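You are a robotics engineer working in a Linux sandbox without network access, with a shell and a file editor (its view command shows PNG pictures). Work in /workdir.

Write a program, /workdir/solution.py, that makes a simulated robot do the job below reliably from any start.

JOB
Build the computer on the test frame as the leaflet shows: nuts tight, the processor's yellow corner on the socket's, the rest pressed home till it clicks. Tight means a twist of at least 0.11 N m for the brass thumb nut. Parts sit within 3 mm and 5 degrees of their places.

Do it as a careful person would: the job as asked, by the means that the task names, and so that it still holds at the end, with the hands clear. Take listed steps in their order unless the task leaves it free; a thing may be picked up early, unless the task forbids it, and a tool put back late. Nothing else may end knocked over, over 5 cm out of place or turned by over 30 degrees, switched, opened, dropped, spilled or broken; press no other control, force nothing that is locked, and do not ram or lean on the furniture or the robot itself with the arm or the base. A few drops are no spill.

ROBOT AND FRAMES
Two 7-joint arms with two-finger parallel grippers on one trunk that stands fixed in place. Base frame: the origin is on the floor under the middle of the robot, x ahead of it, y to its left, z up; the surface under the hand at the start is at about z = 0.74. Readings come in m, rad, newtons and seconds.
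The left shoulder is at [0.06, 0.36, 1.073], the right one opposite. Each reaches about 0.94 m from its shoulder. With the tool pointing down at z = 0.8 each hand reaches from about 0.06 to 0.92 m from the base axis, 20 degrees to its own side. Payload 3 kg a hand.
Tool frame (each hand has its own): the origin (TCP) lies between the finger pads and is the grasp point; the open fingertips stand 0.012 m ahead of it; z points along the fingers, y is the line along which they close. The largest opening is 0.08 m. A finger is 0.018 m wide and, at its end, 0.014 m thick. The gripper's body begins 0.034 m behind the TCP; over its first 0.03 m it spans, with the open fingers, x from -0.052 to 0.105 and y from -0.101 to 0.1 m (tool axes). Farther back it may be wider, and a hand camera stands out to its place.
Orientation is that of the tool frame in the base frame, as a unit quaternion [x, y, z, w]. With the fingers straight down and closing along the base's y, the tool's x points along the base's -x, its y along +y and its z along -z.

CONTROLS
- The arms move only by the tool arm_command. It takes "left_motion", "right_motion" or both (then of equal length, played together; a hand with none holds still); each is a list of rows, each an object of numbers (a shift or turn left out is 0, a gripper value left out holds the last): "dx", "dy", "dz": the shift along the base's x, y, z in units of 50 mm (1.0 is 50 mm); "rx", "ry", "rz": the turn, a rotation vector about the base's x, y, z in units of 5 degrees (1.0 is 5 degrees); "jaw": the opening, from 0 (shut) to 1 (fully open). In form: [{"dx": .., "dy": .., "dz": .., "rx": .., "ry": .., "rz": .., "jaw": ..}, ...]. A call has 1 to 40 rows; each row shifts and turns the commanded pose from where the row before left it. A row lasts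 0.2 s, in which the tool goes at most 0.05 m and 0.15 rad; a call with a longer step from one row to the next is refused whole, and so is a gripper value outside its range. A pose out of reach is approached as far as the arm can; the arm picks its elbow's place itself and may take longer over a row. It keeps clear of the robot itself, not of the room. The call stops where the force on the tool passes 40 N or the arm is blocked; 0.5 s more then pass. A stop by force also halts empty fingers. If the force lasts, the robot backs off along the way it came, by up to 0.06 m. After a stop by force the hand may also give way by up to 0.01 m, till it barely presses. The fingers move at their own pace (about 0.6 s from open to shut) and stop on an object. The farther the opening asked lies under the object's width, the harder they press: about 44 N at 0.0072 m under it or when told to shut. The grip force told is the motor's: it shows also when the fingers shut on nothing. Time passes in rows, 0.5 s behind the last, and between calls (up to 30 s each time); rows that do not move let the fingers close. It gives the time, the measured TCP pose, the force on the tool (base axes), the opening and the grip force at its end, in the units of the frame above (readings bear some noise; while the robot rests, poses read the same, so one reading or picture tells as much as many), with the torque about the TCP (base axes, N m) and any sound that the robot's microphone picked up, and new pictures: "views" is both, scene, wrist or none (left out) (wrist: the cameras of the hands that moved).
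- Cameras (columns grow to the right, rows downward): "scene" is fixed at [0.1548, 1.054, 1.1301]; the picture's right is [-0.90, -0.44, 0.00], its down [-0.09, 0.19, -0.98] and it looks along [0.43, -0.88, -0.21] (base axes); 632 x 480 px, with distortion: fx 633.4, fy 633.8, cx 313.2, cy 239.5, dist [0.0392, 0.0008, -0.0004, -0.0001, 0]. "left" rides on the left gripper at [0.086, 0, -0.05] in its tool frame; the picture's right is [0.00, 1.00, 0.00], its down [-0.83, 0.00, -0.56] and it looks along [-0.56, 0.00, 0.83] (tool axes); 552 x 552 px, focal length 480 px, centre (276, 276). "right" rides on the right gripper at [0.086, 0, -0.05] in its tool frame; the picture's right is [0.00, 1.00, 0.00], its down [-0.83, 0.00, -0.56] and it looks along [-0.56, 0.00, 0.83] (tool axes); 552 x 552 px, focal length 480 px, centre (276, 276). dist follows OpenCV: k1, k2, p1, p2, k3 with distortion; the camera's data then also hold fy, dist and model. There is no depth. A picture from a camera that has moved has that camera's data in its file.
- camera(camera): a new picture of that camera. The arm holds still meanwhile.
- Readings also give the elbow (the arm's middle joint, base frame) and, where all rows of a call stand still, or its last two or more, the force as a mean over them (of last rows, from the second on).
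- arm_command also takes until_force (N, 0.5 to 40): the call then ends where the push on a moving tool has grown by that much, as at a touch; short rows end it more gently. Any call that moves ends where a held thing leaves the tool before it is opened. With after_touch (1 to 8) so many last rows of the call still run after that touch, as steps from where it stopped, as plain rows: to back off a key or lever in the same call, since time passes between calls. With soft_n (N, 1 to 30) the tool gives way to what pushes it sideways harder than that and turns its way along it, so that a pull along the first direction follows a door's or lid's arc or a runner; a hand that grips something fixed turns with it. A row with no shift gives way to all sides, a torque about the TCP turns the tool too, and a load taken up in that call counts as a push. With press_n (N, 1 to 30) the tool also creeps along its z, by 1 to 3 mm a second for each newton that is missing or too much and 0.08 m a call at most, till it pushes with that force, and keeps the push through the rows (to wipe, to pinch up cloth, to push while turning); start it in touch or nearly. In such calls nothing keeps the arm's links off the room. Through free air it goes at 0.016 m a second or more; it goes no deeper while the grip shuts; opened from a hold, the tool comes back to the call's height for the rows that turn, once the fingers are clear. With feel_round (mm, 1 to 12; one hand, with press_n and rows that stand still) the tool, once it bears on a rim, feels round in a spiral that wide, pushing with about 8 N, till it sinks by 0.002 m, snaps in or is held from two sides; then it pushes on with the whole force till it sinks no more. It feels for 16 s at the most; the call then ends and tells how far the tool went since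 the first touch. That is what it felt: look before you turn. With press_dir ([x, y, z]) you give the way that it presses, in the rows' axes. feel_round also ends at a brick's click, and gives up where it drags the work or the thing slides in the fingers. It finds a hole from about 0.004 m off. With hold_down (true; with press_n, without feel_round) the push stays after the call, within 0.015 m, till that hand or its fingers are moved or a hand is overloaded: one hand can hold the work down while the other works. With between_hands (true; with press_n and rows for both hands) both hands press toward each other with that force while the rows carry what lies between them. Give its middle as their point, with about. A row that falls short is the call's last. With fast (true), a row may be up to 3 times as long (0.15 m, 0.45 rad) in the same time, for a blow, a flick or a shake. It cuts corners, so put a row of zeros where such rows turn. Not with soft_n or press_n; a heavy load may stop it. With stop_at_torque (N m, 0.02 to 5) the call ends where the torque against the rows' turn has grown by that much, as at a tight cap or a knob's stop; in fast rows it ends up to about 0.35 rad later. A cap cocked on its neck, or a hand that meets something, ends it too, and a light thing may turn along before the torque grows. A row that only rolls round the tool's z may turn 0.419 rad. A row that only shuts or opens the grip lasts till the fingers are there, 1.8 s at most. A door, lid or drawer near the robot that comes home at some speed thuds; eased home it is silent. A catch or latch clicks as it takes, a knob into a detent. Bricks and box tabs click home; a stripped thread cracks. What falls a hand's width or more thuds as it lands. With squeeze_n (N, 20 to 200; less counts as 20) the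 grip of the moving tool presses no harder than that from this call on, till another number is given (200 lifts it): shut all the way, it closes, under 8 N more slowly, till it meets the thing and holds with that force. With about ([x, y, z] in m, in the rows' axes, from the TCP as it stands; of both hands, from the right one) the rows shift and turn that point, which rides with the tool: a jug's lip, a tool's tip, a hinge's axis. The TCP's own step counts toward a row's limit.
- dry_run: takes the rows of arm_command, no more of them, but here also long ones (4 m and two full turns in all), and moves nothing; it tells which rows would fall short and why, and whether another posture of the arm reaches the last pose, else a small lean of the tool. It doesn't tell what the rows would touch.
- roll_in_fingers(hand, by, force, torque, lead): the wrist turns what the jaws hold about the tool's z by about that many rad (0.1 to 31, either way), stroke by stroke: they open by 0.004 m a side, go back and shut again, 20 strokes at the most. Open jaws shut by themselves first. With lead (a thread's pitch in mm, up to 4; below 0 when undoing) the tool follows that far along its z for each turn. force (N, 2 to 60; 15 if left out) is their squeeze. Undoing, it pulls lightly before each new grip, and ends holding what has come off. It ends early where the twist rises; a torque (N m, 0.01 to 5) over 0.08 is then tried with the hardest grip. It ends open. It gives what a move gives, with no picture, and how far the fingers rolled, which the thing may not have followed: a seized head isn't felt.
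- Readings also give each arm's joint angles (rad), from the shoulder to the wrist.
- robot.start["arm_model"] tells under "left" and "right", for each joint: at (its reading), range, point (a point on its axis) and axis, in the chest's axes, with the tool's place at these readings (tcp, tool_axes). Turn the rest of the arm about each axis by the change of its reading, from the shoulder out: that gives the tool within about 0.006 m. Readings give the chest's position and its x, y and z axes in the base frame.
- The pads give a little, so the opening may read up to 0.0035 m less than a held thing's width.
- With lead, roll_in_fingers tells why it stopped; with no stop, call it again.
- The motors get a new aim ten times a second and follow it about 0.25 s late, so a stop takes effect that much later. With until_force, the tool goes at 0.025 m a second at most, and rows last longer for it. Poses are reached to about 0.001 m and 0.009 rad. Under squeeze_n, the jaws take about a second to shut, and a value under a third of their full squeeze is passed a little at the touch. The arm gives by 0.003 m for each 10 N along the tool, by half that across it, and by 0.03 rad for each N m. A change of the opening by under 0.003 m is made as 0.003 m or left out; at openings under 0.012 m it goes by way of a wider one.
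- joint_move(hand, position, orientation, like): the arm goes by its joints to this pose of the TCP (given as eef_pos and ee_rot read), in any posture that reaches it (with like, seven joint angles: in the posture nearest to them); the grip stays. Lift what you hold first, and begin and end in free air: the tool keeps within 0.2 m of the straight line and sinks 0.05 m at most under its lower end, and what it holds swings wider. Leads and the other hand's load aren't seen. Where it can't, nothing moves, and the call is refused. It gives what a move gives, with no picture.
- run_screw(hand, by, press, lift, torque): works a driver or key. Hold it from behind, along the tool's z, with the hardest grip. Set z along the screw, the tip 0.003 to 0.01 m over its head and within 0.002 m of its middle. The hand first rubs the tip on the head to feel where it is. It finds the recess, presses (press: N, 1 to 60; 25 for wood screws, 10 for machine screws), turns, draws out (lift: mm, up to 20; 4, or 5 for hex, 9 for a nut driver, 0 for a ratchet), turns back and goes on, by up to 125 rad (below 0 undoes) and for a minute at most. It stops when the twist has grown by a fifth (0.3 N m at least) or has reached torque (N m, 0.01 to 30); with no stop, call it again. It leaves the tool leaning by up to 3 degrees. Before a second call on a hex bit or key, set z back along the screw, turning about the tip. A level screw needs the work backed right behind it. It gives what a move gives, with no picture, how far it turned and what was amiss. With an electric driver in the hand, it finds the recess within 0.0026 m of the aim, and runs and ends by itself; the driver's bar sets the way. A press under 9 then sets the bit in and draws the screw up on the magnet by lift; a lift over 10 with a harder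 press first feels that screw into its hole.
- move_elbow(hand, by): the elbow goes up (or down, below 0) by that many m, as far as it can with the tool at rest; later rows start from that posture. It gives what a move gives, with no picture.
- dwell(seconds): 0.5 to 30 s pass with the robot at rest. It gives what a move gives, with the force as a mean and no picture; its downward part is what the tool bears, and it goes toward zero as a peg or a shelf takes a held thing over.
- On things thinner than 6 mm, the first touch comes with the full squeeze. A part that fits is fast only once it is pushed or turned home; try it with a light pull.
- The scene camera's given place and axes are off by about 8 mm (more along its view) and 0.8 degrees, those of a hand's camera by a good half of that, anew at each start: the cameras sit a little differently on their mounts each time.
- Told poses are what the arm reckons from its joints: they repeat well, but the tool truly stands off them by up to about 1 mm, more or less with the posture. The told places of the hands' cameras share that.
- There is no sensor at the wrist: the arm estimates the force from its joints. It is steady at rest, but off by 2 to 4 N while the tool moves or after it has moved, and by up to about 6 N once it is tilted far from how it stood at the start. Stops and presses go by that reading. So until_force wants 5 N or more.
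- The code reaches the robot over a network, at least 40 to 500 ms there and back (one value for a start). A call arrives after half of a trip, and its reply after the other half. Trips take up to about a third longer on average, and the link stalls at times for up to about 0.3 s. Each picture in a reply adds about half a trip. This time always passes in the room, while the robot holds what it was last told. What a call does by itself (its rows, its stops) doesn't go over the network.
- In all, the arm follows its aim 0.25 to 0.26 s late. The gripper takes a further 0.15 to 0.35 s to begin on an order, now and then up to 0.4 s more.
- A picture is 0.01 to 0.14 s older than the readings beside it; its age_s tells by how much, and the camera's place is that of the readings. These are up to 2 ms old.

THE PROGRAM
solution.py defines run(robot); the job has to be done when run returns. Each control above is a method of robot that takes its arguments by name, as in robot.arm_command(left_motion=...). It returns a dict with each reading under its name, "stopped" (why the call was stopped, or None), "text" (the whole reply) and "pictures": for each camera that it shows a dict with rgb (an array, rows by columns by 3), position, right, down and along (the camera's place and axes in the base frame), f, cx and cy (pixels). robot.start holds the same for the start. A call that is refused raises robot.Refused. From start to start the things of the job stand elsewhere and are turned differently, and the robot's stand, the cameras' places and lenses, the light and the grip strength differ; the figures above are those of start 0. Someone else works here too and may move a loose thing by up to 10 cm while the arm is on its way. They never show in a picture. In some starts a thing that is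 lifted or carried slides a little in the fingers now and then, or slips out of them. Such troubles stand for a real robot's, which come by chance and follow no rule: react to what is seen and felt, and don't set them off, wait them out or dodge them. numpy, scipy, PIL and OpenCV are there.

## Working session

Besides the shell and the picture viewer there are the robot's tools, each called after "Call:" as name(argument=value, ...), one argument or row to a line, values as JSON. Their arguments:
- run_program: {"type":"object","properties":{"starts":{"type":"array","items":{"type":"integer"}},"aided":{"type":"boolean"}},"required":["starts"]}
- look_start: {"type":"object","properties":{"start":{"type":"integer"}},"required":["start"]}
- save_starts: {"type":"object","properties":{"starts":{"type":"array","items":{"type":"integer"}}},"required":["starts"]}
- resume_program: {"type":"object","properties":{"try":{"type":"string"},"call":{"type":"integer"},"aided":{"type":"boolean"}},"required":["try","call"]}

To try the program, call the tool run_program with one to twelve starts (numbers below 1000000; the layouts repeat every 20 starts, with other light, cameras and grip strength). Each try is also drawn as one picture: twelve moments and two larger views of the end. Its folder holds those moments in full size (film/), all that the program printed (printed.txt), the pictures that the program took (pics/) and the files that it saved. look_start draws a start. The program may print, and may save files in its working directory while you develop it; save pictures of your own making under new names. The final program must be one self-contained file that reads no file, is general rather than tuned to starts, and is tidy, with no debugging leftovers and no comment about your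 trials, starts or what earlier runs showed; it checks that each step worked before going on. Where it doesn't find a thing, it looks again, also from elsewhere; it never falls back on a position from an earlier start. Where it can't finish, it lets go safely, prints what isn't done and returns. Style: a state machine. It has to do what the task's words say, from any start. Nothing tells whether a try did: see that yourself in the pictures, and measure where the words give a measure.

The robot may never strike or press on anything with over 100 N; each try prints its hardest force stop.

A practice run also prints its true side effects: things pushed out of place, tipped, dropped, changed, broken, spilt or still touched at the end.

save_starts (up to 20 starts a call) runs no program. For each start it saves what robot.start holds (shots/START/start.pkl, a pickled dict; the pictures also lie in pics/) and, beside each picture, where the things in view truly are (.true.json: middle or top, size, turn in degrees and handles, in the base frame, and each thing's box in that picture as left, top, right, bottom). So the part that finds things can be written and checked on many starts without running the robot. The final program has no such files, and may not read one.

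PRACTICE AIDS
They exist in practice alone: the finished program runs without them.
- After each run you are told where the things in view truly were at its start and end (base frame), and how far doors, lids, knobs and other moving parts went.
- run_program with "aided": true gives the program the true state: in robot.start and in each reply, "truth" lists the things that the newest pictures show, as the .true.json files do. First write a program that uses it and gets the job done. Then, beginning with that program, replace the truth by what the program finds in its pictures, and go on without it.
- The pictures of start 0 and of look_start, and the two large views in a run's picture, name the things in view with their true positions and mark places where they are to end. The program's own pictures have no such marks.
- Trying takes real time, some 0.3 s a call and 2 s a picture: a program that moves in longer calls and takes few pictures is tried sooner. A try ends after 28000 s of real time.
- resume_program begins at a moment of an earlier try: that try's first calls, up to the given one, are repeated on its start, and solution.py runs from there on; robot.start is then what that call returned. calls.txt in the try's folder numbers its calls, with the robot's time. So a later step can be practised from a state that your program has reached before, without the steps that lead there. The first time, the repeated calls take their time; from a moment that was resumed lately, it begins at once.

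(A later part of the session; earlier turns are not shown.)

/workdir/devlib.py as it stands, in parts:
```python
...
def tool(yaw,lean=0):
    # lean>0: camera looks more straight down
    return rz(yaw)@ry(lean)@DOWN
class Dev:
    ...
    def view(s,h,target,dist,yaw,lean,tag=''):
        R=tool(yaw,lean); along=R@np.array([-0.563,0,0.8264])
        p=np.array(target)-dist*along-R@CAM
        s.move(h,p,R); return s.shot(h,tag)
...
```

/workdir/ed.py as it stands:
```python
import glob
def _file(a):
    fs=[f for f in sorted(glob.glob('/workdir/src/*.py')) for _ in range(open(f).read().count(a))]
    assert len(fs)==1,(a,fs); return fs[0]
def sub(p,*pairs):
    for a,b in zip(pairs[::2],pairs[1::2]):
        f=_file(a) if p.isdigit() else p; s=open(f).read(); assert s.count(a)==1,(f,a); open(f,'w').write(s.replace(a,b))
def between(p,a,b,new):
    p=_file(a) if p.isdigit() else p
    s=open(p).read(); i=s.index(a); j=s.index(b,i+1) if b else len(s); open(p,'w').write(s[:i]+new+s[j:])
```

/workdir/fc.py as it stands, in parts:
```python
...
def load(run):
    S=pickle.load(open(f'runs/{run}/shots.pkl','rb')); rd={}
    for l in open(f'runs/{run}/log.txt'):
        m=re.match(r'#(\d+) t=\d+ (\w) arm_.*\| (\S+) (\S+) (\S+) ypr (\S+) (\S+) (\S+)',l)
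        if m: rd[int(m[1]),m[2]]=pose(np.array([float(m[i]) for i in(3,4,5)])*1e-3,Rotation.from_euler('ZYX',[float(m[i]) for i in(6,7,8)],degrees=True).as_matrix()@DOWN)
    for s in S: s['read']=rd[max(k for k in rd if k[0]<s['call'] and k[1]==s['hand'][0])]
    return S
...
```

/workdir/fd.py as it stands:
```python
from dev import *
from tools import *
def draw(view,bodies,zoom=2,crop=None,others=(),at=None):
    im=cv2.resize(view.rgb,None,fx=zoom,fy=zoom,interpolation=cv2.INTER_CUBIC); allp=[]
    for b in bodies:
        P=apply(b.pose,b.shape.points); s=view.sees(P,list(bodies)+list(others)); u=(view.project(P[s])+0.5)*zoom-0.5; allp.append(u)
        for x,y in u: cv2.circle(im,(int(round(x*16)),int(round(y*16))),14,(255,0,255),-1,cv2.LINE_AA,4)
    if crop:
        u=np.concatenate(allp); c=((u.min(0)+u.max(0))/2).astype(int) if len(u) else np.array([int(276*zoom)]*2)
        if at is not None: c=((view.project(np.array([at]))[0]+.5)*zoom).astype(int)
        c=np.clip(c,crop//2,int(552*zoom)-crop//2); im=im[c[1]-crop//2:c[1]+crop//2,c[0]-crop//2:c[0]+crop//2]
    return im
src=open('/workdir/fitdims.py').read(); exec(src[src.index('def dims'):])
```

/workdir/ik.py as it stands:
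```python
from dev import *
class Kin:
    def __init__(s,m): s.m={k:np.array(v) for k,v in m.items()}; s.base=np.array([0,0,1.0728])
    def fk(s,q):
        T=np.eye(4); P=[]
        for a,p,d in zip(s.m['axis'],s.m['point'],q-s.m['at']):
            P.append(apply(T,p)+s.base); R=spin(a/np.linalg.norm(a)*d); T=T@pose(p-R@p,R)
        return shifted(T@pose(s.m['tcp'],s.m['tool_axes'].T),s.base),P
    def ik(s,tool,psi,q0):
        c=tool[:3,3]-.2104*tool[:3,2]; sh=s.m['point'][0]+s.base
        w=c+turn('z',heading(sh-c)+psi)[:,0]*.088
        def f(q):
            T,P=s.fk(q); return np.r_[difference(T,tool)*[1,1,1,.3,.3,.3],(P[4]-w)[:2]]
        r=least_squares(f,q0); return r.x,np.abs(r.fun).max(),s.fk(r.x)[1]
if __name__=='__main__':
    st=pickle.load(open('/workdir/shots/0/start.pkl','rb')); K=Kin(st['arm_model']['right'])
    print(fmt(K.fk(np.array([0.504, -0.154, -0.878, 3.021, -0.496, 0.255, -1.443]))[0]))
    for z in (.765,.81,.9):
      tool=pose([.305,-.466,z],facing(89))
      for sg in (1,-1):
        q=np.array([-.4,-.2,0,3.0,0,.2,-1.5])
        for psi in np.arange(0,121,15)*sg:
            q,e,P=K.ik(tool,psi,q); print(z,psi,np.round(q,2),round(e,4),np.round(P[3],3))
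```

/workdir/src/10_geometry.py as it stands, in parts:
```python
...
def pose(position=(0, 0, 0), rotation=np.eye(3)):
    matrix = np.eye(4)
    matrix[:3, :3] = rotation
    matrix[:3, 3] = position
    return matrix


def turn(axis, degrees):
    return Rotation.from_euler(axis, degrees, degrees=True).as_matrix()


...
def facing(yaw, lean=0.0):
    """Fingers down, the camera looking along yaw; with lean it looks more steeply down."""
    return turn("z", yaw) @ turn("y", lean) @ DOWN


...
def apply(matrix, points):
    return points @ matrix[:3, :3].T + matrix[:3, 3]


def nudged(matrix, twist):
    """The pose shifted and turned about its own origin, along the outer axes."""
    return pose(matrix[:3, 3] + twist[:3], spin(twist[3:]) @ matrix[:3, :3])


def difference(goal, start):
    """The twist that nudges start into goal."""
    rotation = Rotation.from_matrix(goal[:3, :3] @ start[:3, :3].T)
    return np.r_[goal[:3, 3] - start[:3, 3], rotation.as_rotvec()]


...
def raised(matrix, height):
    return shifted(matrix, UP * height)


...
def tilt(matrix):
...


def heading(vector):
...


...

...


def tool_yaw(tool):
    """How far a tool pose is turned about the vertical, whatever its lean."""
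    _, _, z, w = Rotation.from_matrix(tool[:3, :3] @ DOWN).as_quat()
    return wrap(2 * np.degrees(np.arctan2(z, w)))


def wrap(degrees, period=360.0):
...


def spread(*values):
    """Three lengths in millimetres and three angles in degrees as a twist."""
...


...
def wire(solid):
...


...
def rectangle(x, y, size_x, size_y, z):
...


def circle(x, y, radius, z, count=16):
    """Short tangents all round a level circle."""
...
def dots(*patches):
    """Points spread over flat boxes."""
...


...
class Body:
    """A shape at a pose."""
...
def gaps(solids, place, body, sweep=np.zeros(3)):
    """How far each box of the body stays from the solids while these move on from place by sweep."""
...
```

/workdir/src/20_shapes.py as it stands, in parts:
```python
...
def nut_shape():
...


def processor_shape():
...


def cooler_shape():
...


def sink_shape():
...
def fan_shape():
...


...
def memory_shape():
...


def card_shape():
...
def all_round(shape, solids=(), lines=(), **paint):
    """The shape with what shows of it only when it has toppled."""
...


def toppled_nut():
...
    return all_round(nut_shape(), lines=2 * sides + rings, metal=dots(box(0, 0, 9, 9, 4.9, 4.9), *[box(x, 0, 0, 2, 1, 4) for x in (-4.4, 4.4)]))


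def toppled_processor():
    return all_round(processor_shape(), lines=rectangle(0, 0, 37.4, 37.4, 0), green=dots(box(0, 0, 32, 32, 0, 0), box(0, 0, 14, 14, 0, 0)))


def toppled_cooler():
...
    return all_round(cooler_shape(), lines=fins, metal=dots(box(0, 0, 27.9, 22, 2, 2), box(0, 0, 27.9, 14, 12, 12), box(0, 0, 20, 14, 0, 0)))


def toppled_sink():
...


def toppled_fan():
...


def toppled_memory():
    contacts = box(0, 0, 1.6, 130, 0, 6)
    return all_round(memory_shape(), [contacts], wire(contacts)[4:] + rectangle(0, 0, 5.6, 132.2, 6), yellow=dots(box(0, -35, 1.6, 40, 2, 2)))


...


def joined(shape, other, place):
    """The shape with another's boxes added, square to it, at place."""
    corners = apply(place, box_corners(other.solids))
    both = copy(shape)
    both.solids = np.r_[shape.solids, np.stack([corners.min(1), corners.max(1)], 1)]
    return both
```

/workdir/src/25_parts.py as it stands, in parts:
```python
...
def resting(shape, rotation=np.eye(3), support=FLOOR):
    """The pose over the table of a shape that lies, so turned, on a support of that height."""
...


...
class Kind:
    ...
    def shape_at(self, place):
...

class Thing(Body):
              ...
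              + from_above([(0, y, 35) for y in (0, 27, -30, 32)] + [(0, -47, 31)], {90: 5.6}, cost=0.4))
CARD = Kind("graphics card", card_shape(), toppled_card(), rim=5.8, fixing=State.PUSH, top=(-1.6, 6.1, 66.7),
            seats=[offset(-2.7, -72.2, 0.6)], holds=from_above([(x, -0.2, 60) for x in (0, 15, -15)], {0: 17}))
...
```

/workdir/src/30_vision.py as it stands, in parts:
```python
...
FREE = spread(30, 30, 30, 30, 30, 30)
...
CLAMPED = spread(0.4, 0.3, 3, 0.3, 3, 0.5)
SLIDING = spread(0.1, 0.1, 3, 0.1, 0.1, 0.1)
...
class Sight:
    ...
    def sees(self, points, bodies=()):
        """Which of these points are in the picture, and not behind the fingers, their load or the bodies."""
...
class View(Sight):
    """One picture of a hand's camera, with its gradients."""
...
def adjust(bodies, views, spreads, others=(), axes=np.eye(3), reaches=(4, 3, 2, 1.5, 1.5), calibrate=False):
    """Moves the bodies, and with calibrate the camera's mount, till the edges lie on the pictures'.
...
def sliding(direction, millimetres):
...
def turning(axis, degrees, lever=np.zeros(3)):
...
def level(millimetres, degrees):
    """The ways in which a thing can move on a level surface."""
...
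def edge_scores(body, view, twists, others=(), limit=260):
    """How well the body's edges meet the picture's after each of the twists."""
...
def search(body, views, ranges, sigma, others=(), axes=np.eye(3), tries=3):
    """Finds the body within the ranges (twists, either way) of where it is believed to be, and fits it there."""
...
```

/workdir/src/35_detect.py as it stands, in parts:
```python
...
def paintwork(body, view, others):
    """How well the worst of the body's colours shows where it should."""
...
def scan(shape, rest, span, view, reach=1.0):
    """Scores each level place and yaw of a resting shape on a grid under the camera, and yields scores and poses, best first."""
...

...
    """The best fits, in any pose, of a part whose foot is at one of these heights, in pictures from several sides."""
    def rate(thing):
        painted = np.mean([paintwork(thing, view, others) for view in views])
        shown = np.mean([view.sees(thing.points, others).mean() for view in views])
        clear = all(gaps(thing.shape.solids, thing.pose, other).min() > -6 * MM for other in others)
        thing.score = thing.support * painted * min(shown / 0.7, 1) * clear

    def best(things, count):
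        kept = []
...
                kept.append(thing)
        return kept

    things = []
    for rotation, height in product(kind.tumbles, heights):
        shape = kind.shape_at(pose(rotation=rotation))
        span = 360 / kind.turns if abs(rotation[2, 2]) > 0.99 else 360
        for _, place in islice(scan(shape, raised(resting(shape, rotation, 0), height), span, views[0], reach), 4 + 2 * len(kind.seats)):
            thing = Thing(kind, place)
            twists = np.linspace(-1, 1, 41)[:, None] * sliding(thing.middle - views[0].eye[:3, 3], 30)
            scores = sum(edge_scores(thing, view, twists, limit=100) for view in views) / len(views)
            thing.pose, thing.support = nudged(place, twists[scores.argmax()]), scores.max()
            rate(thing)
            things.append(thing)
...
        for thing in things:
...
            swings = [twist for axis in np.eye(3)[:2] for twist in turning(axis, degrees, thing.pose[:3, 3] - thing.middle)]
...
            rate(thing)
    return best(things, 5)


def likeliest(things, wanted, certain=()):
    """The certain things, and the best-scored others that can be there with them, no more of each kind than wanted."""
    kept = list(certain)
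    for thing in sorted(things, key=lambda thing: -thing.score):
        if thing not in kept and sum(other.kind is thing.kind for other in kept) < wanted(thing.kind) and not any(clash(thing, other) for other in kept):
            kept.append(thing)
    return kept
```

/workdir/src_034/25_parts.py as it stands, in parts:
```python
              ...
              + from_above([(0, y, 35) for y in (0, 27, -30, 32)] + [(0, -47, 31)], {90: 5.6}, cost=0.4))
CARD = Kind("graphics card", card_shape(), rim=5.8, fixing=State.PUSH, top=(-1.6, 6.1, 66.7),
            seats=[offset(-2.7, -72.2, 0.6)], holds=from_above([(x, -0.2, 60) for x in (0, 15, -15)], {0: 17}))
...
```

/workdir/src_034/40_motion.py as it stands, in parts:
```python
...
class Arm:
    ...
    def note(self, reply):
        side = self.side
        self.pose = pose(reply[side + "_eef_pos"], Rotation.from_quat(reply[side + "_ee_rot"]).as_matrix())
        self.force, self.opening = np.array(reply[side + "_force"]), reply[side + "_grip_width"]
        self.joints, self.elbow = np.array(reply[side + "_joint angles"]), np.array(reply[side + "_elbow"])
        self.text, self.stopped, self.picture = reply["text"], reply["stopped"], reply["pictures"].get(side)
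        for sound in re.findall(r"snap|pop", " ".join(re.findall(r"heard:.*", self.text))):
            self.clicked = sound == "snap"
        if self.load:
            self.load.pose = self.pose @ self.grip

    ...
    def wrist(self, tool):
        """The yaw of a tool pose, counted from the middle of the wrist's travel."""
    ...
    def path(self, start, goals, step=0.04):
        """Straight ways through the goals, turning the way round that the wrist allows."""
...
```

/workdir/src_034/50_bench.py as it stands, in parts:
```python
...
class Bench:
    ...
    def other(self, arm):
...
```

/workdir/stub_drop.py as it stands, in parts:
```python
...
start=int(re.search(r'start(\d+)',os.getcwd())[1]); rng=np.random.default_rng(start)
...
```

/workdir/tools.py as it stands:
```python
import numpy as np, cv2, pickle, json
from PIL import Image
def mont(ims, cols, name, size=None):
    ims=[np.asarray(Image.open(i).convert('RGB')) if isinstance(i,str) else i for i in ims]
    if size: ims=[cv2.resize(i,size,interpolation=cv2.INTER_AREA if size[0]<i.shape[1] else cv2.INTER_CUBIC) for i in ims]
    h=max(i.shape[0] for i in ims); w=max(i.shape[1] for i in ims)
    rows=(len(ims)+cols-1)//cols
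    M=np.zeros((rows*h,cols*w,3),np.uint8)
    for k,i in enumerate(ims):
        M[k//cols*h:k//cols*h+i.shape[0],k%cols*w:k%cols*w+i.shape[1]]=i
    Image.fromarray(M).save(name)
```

View /workdir/v.png

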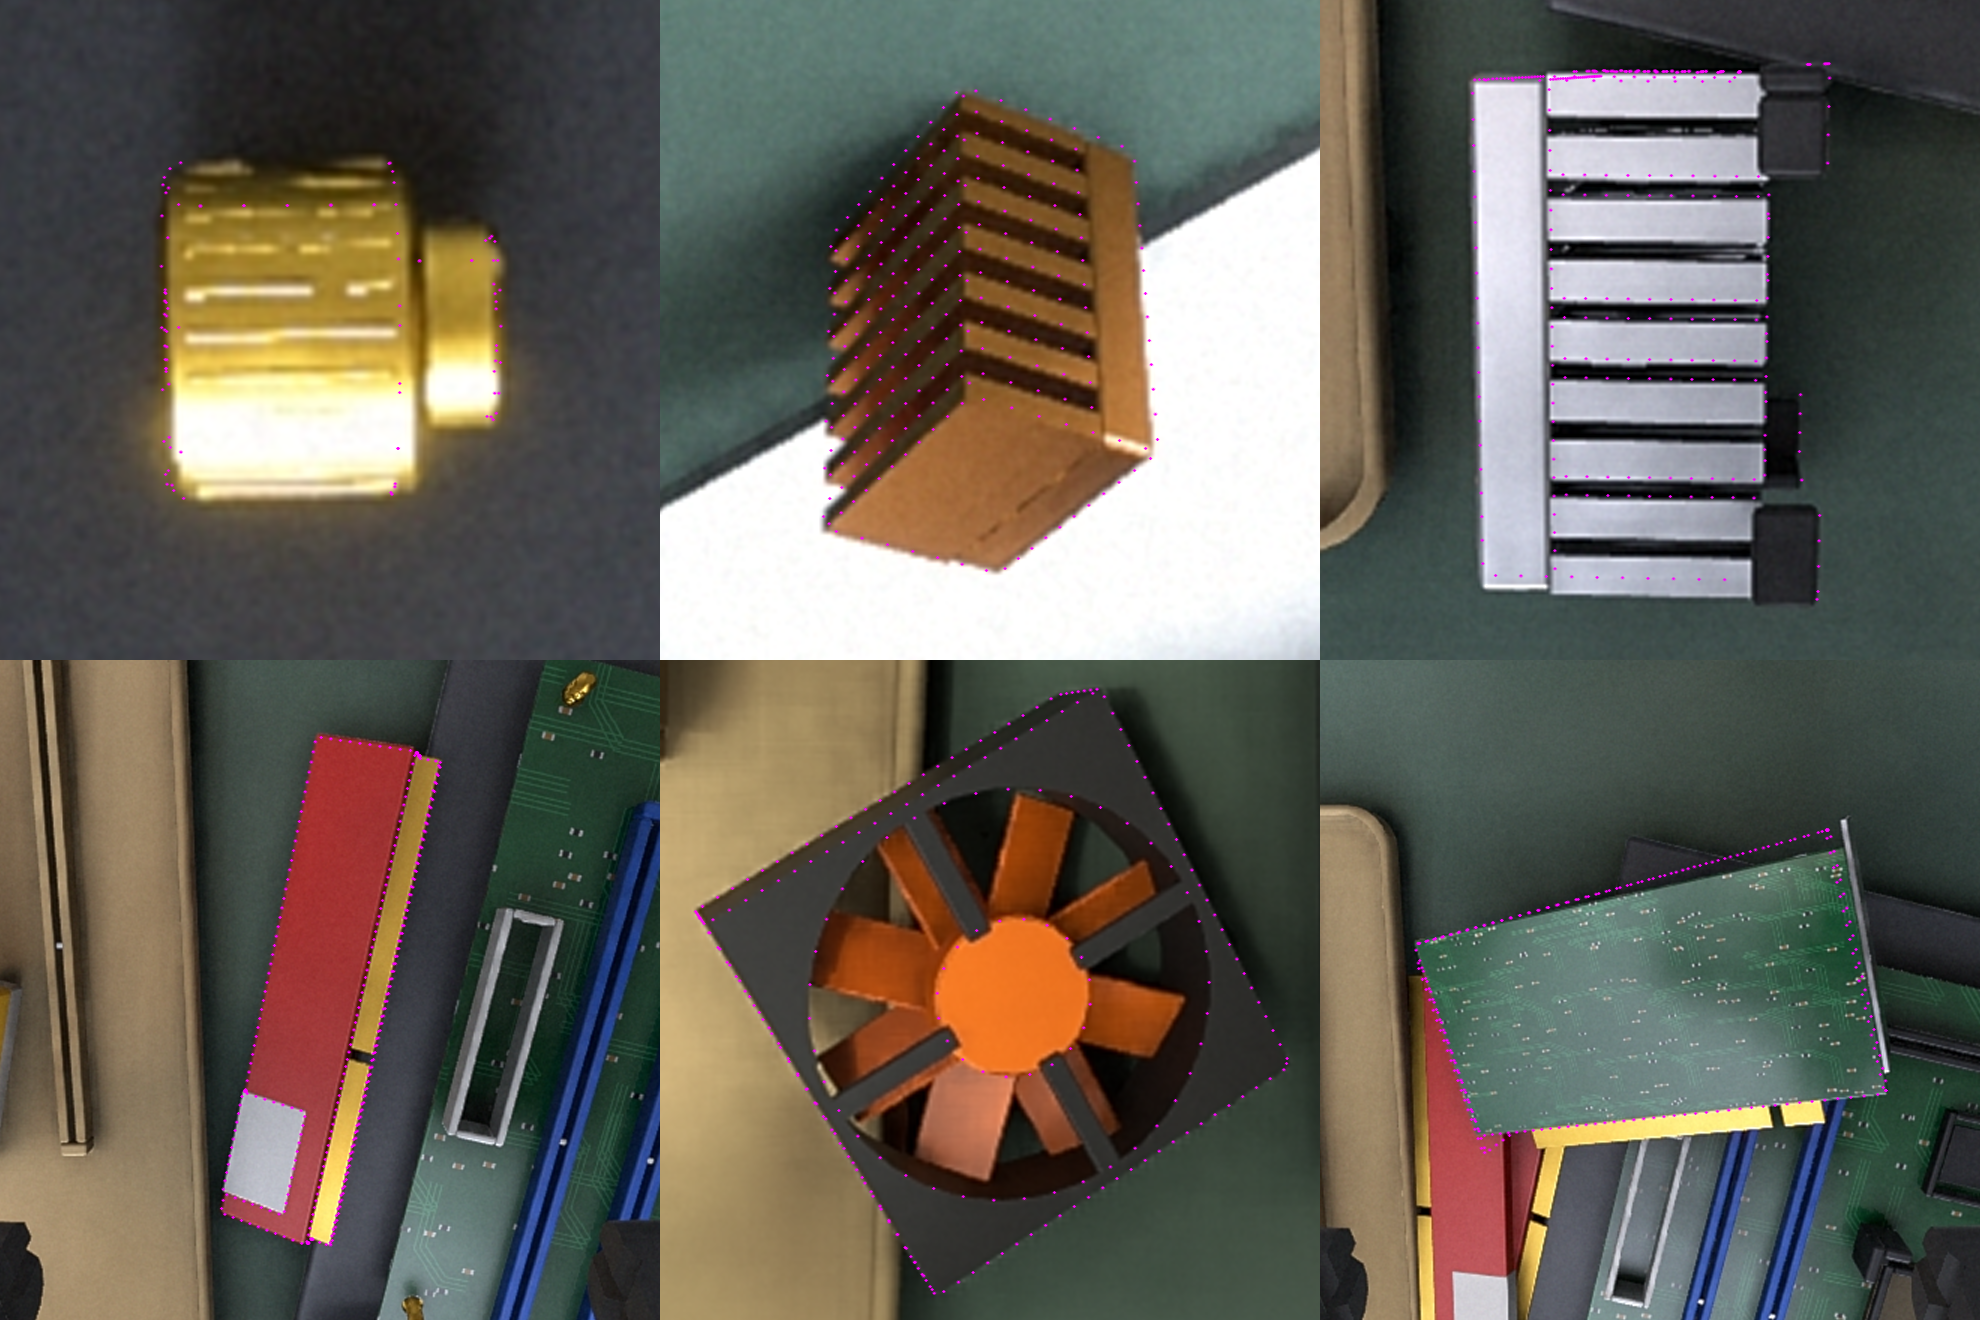

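```bash
cd /workdir && cat > e.py <<'E'
from ed import *
between('20','def toppled_nut(','def joined(','''def toppled_nut():
    sides = [((0, side * radius, low), (0, side * radius, high)) for side in (-1, 1) for radius, low, high in ((8.1, 4.5, 15.5), (4.6, 0, 4.2))]
    rings = circle(0, 0, 2.3, 0) + circle(0, 0, 4.5, 0) + circle(0, 0, 7.8, 4.3, 22) + circle(0, 0, 7.9, 15.7, 14)
    return all_round(nut_shape(), lines=2 * sides + rings, metal=dots(box(0, 0, 9, 9, 4.9, 4.9), *[box(x, 0, 0, 2, 1, 4) for x in (-4.4, 4.4)]))


def toppled_processor():
    return all_round(processor_shape(), lines=rectangle(0, 0, 37.4, 37.4, 0), green=dots(box(0, 0, 32, 32, 0, 0), box(0, 0, 14, 14, 0, 0)))


def toppled_cooler():
    fins = [line for k in range(-3, 3) for line in wire(box(4.32 * k + 2.16, 0, 2.1, 22, 4.3, 15.8))[8:]]
    return all_round(cooler_shape(), lines=fins, metal=dots(box(0, 0, 27.9, 22, 2, 2), box(0, 0, 27.9, 14, 12, 12), box(0, 0, 20, 14, 0, 0)))


def toppled_sink():
    pins = [line for k in range(-4, 5) for pin in (box(6.25 * k, 0, 4.3, 54.3, 15, 21), box(0, 6.25 * k, 54.3, 4.3, 15, 21)) for line in wire(pin)[8:]]
    return all_round(sink_shape(), [box(0, 0, 53.4, 53.4, 0, 27)], pins + wire(box(0, 0, 53.6, 53.6, 0, 7.1)),
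                     grey=dots(box(0, 0, 53.6, 53.6, 4, 4), box(0, 0, 40, 40, 0, 0)))


def toppled_fan():
    struts = [line for a, b in ((1, 0), (0, 1), (-1, 0), (0, -1)) for line in rectangle(16 * a, 16 * b, 2.8 + 11 * abs(a), 2.8 + 11 * abs(b), 0)]
    walls = [box(side * 25, 0, 0, 30, 7, 7) for side in (-1, 1)] + [box(0, side * 25, 30, 0, 7, 7) for side in (-1, 1)]
    return all_round(fan_shape(), lines=2 * struts + circle(0, 0, 23.3, 0, 40) + circle(0, 0, 9, 0.2, 20),
                     orange=dots(box(0, 0, 9, 9, 0, 0)), grey=np.r_[dots(*walls), dots(box(0, 0, 43, 43, 0, 0))[[0, 2, 6, 8]]])


def toppled_memory():
    contacts = box(0, 0, 1.6, 130, 0, 6)
    return all_round(memory_shape(), [contacts], wire(contacts)[4:] + rectangle(0, 0, 5.6, 132.2, 6), yellow=dots(box(0, -35, 1.6, 40, 2, 2)))


def toppled_card():
    return all_round(card_shape(), lines=2 * wire(box(-1.6, 6.1, 82, 1.6, 0.5, 7.8))[4:], yellow=dots(box(5, 6.1, 50, 1.6, 3, 3)))


''')
sub('25','card_shape(), rim','card_shape(), toppled_card(), rim')
sub('10','''def tool_yaw(tool):''','''def unrolled(matrix):
    """The pose rolled about its z till its y is level."""
    across = np.cross(UP, matrix[:3, 2])
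    across /= np.linalg.norm(across)
    return pose(matrix[:3, 3], np.c_[np.cross(across, matrix[:3, 2]), across, matrix[:3, 2]])


def tool_yaw(tool):''')
between('35','def track_down(','def likeliest(','''def track_down(kind, views, heights, reach, others, hunches=()):
    """The best fits, in any pose, of a part whose foot is at one of these heights, in pictures from several sides."""
    def rate(thing):
        painted = np.mean([paintwork(thing, view, others) for view in views])
        shown = np.mean([view.sees(thing.points, others).mean() for view in views])
        clear = all(gaps(thing.shape.solids, thing.pose, other).min() > -6 * MM for other in others)
        thing.score = thing.support * painted * min(shown / 0.7, 1) * clear

    def best(things, count):
        kept = []
        for thing in sorted(things, key=lambda thing: -thing.score * (thing.evidence or 1) ** 0.25):
            if len(kept) < count and all(np.linalg.norm(thing.middle - other.middle) > 3 * MM or thing.pose[:3, 2] @ other.pose[:3, 2] < 0.99
                                         or kind.turns == 1 and thing.pose[:3, 0] @ other.pose[:3, 0] < 0.9 for other in kept):
                kept.append(thing)
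        return kept

    things = []
    for rotation, height in product(kind.tumbles, heights):
        shape = kind.shape_at(pose(rotation=rotation))
        span = 360 / kind.turns if abs(rotation[2, 2]) > 0.99 else 360
        for _, place in islice(scan(shape, raised(resting(shape, rotation, 0), height), span, views[0], reach), 4 + 2 * len(kind.seats)):
            thing = Thing(kind, place)
            twists = np.linspace(-1, 1, 41)[:, None] * sliding(thing.middle - views[0].eye[:3, 3], 30)
            scores = sum(edge_scores(thing, view, twists, limit=100) for view in views) / len(views)
            thing.pose, thing.support = nudged(place, twists[scores.argmax()]), scores.max()
            rate(thing)
            things.append(thing)
    for count, degrees in ((36, 0), (12, 15), (6, 8)):
        things = [Thing(kind, thing.pose) for thing in best(things, count) + list(hunches) * (not degrees)]
        for thing in things:
            if kind is NUT and 10 < tilt(thing.pose) < 170:
                thing.pose = unrolled(thing.pose)
            swings = [twist for axis in np.eye(3)[:2] for twist in turning(axis, degrees, thing.pose[:3, 3] - thing.middle)]
            sigma, axes = (ROUND, thing.pose[:3, :3]) if kind is NUT else (FREE, np.eye(3))
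            search(thing, views, swings + sliding(thing.middle - views[0].eye[:3, 3], 6), sigma, others, axes, tries=1)
            adjust([thing], views, [sigma], others, axes, reaches=(5, 4, 3, 2, 1.5, 1.5))
            rate(thing)
    return best(things, 5)


''')
sub('30','CLAMPED = spread','ROUND = spread(30, 30, 30, 30, 30, 0.1)\nCLAMPED = spread')
E
python3 e.py
cat > ttd.py <<'E'
from fd import *
D=pickle.load(open('drops.pkl','rb')); K={k.name:k for k in PARTS+FURNITURE}
sel=eval(sys.argv[1]); ims=[]
def say(ts,c): return ' '.join(f'[{tilt(x.pose):.0f} {np.linalg.norm(apply(x.pose,(x.shape.solids[:,0].min(0)+x.shape.solids[:,1].max(0))/2)-c)*1e3:.0f}mm {x.score:.2f} {x.support:.2f} {x.evidence:.0f}]' for x in ts)
for i in sel:
    d=D[i]; kind=K[d['name']]; c=np.array(d['truth']['centre']); others=[]
    for n,p,s in d['things']:
        t=Thing(K.get(n,BOARD),p); t.shape=copy(t.shape); t.shape.solids=s; others+=[t]*(n!='junk' or d['name']=='thumb nut')
    far,near=([View(s,s['tool'],d['mount'],s['width']) for s in d[w]] for w in('far','near'))
    t0=time.time(); h=track_down(kind,far,[.743,.767],.15,others); t1=time.time()
    hh=[x for x in h if np.linalg.norm(x.middle-c)<.03]
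    ts=track_down(kind,near+far,[d['truth']['foot_top_z'][0]+.003],.03+Body(kind.shape,np.eye(4)).radius*1.5,others,hh); t=ts[0]
    mid=apply(t.pose,(t.shape.solids[:,0].min(0)+t.shape.solids[:,1].max(0))/2); e=np.linalg.norm(mid-c)*1e3; dt=tilt(t.pose)-d['truth']['tilt']
    print(i,d['name'][-6:],d['truth']['tilt'],'ok ' if e<4 and abs(dt)<7 else 'BAD','far',say(h[:1],c),'near',say(ts[:3],c),f'{t1-t0:.0f}+{time.time()-t1:.0f}s',flush=True)
E
export OMP_NUM_THREADS=1; (python3 ttd.py "range(0,38,2)" > far.txt 2>&1 &) ; (python3 ttd.py "range(1,38,2)" > near.txt 2>&1 &) ; sleep 570; cat near.txt far.txt | sort -k2,2 -k1,1n
```

```text
4 cessor 0 ok  far [1 1mm 0.61 0.61 340] near [1 3mm 0.66 0.66 737] [2 4mm 0.39 0.39 440] [15 3mm 0.32 0.32 354] 138+59s
12 cessor 180 ok  far [178 1mm 0.55 0.57 207] near [179 1mm 0.50 0.52 387] [179 1mm 0.49 0.52 386] [179 1mm 0.49 0.52 386] 97+34s
35 chipset cooler tilt 0 -> 1 err 2.0 score 0.69 sup 0.69/0.55 46s 
5 cooler 90 BAD far [67 13mm 0.43 0.43 303] near [21 3mm 0.36 0.36 447] [119 0mm 0.37 0.40 352] [119 8mm 0.35 0.36 291] 49+41s
13 cooler 0 ok  far [1 0mm 0.79 0.79 453] near [1 1mm 0.72 0.72 881] [1 4mm 0.61 0.61 759] [1 4mm 0.60 0.60 741] 61+41s
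7 fan 0 ok  far [0 2mm 0.64 0.64 423] near [0 2mm 0.65 0.65 851] [180 0mm 0.46 0.46 849] [14 5mm 0.25 0.25 332] 33+35s
15 fan 22 ok  far [21 1mm 0.60 0.60 402] near [21 1mm 0.60 0.60 811] [159 1mm 0.44 0.44 845] [19 6mm 0.19 0.19 236] 31+25s
37 fan tilt 164 -> 16 err 2.1 score 0.67 sup 0.67/0.61 58s BAD [16 1 0.67 0.67 459] [16 1 0.67 0.67 459] [16 1 0.67 0.67 459] [164 1 0.49 0.63 551] [164 1 0.49 0.63 551]
29 graphics card tilt 86 -> 91 err 104.3 score 0.21 sup 0.26/0.10 58s BAD [91 107 0.21 0.26 175] [91 52 0.17 0.18 124] [119 119 0.17 0.20 122] [91 48 0.16 0.17 118] [83 117 0.16 0.24 155]
36 heat sink tilt 18 -> 18 err 1.4 score 0.54 sup 0.54/0.51 53s 
0 mb nut 0 ok  far [91 92mm 0.40 0.40 137] near [1 1mm 0.39 0.39 117] [177 5mm 0.28 0.28 207] [11 2mm 0.33 0.33 102] 16+19s
1 mb nut 90 ok  far [92 1mm 0.39 0.39 130] near [91 1mm 0.32 0.32 224] [65 2mm 0.29 0.29 212] [108 2mm 0.26 0.26 198] 16+20s
2 mb nut 0 ok  far [4 2mm 0.44 0.46 71] near [1 1mm 0.45 0.45 137] [177 3mm 0.28 0.28 200] [60 3mm 0.27 0.27 162] 15+19s
3 mb nut 90 ok  far [89 1mm 0.25 0.42 97] near [90 1mm 0.33 0.40 229] [90 4mm 0.24 0.24 132] [89 4mm 0.22 0.28 145] 15+19s
8 mb nut 0 ok  far [1 1mm 0.45 0.45 70] near [1 1mm 0.45 0.45 138] [12 1mm 0.38 0.38 111] [177 4mm 0.28 0.28 202] 20+11s
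9 mb nut 90 ok  far [87 1mm 0.40 0.40 134] near [86 1mm 0.35 0.35 248] [109 3mm 0.31 0.31 219] [59 4mm 0.29 0.29 179] 15+18s
10 mb nut 180 ok  far [179 2mm 0.51 0.51 195] near [179 2mm 0.47 0.47 352] [1 5mm 0.42 0.43 129] [58 3mm 0.31 0.31 188] 15+14s
11 mb nut 90 ok  far [92 2mm 0.46 0.47 122] near [87 1mm 0.35 0.35 196] [78 46mm 0.29 0.29 216] [87 6mm 0.31 0.31 153] 14+22s
17 module 39 ok  far [38 3mm 0.59 0.59 409] near [38 3mm 0.62 0.62 855] [43 2mm 0.45 0.45 842] [36 36mm 0.42 0.44 550] 56+41s
34 processor tilt 8 -> 7 err 1.3 score 0.72 sup 0.72/0.68 145s 
6 t sink 10 ok  far [10 1mm 0.53 0.53 266] near [11 1mm 0.49 0.49 477] [90 18mm 0.32 0.32 573] [88 8mm 0.28 0.28 603] 40+41s
30 thumb nut tilt 0 -> 3 err 1.2 score 0.52 sup 0.52/0.50 12s 
31 thumb nut tilt 0 -> 3 err 1.0 score 0.49 sup 0.50/0.44 14s 
32 thumb nut tilt 90 -> 122 err 1.0 score 0.38 sup 0.38/0.35 19s BAD [122 1 0.38 0.38 136] [83 4 0.37 0.37 122] [83 4 0.36 0.36 121] [150 2 0.34 0.34 124] [21 2 0.33 0.33 54]
33 thumb nut tilt 90 -> 88 err 2.6 score 0.43 sup 0.43/0.39 17s 
```

```bash
cd /workdir && cat near.txt far.txt | tr -d '\0' | grep -a far | awk '$1>13 && $1!=15 && $1!=17' | sort -k2,2 -k1,1n | cut -c1-200; pgrep -af ttd; grep -h -m3 " dry " runs/0*/log.txt | cut -c1-220 | sort -u -k3 | head -8
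cat > t.py <<'E'
from ik import *
st=pickle.load(open('/workdir/shots/0/start.pkl','rb'))
class R: start=st
for side in('right','left'):
  K=Kin(st['arm_model'][side]); a=Arm(R,side); print(side,np.round(K.m['range'],2).tolist())
  def general(tool):
    f=a.span(tool)*.65-UP*.27; x,y,_=f@tool[:3,:3]; return wrap(heading([-x,-y])+45*a.sign)
  def solve(p,Rm):
    q=np.array(st[side+'_joint angles']); T0=K.fk(q)[0]; goal=pose(p,Rm)
    for T in a.path(T0,[pose(p,facing(tool_yaw(goal))),goal]):
        r=least_squares(lambda x:np.r_[difference(K.fk(x)[0],T)*[1,1,1,.3,.3,.3],.01*(x-q),.003*(x[2]-.2)],q,max_nfev=6); q=r.x
    return np.round(q,2),round(np.degrees(q[6])),round(a.wrist(goal)),round(general(goal))
  for yaw in (0,90,180,270):
    print(' giver',yaw,*solve([.48,-.0,.95],turn('x',-90*a.sign)@facing(yaw)))
  for yaw,lean in ((0,0),(0,50),(90,50),(180,50),(270,50),(0,85),(90*a.sign,85),(180,85)):
    print(' lean',yaw,lean,*solve([.55,.25*a.sign,.77],facing(yaw,lean)))
E
python3 t.py
```

```text
23 cooler 103 BAD far [107 5mm 0.48 0.48 346] near [90 4mm 0.41 0.41 667] [107 6mm 0.29 0.30 454] [91 6mm 0.29 0.29 446] 29+22s
25 fan 11 ok  far [11 1mm 0.63 0.63 409] near [11 1mm 0.66 0.66 802] [169 1mm 0.47 0.47 822] [3 3mm 0.17 0.18 232] 22+17s
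18 mb nut 0 ok  far [2 1mm 0.46 0.46 71] near [1 1mm 0.49 0.50 150] [178 4mm 0.28 0.28 207] [21 3mm 0.32 0.35 108] 8+11s
19 mb nut 90 ok  far [61 4mm 0.39 0.39 118] near [86 1mm 0.36 0.36 244] [60 2mm 0.33 0.33 227] [119 1mm 0.28 0.28 198] 10+13s
20 mb nut 180 ok  far [180 1mm 0.47 0.47 181] near [180 1mm 0.42 0.42 316] [0 4mm 0.38 0.39 116] [16 2mm 0.34 0.37 116] 10+10s
21 mb nut 90 ok  far [91 1mm 0.41 0.41 158] near [91 0mm 0.36 0.36 261] [63 1mm 0.30 0.30 220] [103 2mm 0.30 0.30 208] 10+11s
16 module 66 ok  far [67 2mm 0.55 0.55 262] near [66 1mm 0.53 0.53 502] [116 10mm 0.41 0.41 415] [117 1mm 0.34 0.42 387] 40+16s
27 module 111 ok  far [112 1mm 0.40 0.50 535] near [110 1mm 0.48 0.53 1173] [109 6mm 0.37 0.47 954] [111 36mm 0.35 0.40 764] 41+31s
14 t sink 88 BAD far [80 4mm 0.33 0.44 442] near [92 6mm 0.34 0.37 732] [79 4mm 0.28 0.38 718] [100 6mm 0.21 0.30 633] 23+29s
#11 dry every row is in reach
#10 dry right hand would fall short: row 3, 4 (row 3: the arm is stretched; short by 0.087 m and 0.0 rad; another posture of the arm reaches the last pose)
right [[-2.86, 2.86], [-1.73, 1.73], [-2.86, 2.86], [0.1, 3.04], [-2.86, 2.86], [-0.58, 3.12], [-3.65, 2.08]]
 giver 0 [ 0.04  0.35  0.34  2.38  1.86  1.32 -1.19] -68 -86 7
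 giver 90 [ 0.05  0.35  0.33  2.38  1.86  1.33 -2.76] -158 4 97
 giver 180 [ 0.07  0.34  0.32  2.38  1.87  1.33 -4.33] -248 94 -173
 giver 270 [0.04 0.35 0.34 2.38 1.86 1.32 0.38] 22 -176 -83
 lean 0 0 [ 0.12  0.47  0.08  2.35 -0.12  0.32  0.31] 18 -58 -58
 lean 0 50 [0.03 0.87 0.16 1.59 0.02 1.54 0.18] 10 -58 -52
 lean 90 50 [ 0.56  0.66 -0.11  2.04 -0.81  1.08 -0.49] -28 32 -7
 lean 180 50 [ 0.81  0.89 -0.44  2.54  0.17 -0.99 -2.64] -152 122 -20
 lean 270 50 [-0.87  0.83  0.85  2.29  0.63  0.48  0.81] 47 -148 -91
 lean 0 85 [0.07 1.59 0.19 0.48 0.09 2.53 0.27] 16 -58 -53
 lean -90 85 [-1.05  1.19  0.84  2.09  0.68  0.94  0.58] 33 -148 -80
 lean 180 85 [ 0.76  1.31 -0.33  2.23  0.6  -1.6  -2.66] -153 122 -36
left [[-2.86, 2.86], [-1.73, 1.73], [-2.86, 2.86], [0.1, 3.04], [-2.86, 2.86], [-0.58, 3.12], [-3.65, 2.08]]
 giver 0 [ 0.08  0.34  0.3   2.38  1.87  1.33 -1.19] -68 86 -7
 giver 90 [0.11 0.34 0.27 2.38 1.87 1.34 0.38] 22 176 83
 giver 180 [ 0.01  0.35  0.37  2.38  1.86  1.31 -4.34] -249 -94 173
 giver 270 [ 0.04  0.35  0.34  2.38  1.86  1.32 -2.76] -158 -4 -97
 lean 0 0 [ 0.17  0.47  0.04  2.36 -0.06  0.31  0.26] 15 58 58
 lean 0 50 [0.06 0.87 0.12 1.59 0.05 1.54 0.16] 9 58 52
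 lean 90 50 [-0.68  0.71  0.68  2.26  0.88  0.59  0.65] 37 148 91
 lean 180 50 [ 0.87  0.91 -0.51  2.55  0.15 -0.98 -2.57] -147 -122 20
 lean 270 50 [ 0.54  0.66 -0.1   2.04 -0.82  1.09 -0.48] -28 -32 7
 lean 0 85 [0.08 1.59 0.17 0.48 0.11 2.54 0.26] 15 58 53
 lean 90 85 [-0.86  1.03  0.66  2.06  0.92  1.09  0.44] 25 148 80
 lean 180 85 [ 0.83  1.33 -0.37  2.23  0.63 -1.57 -2.61] -149 -122 36
```

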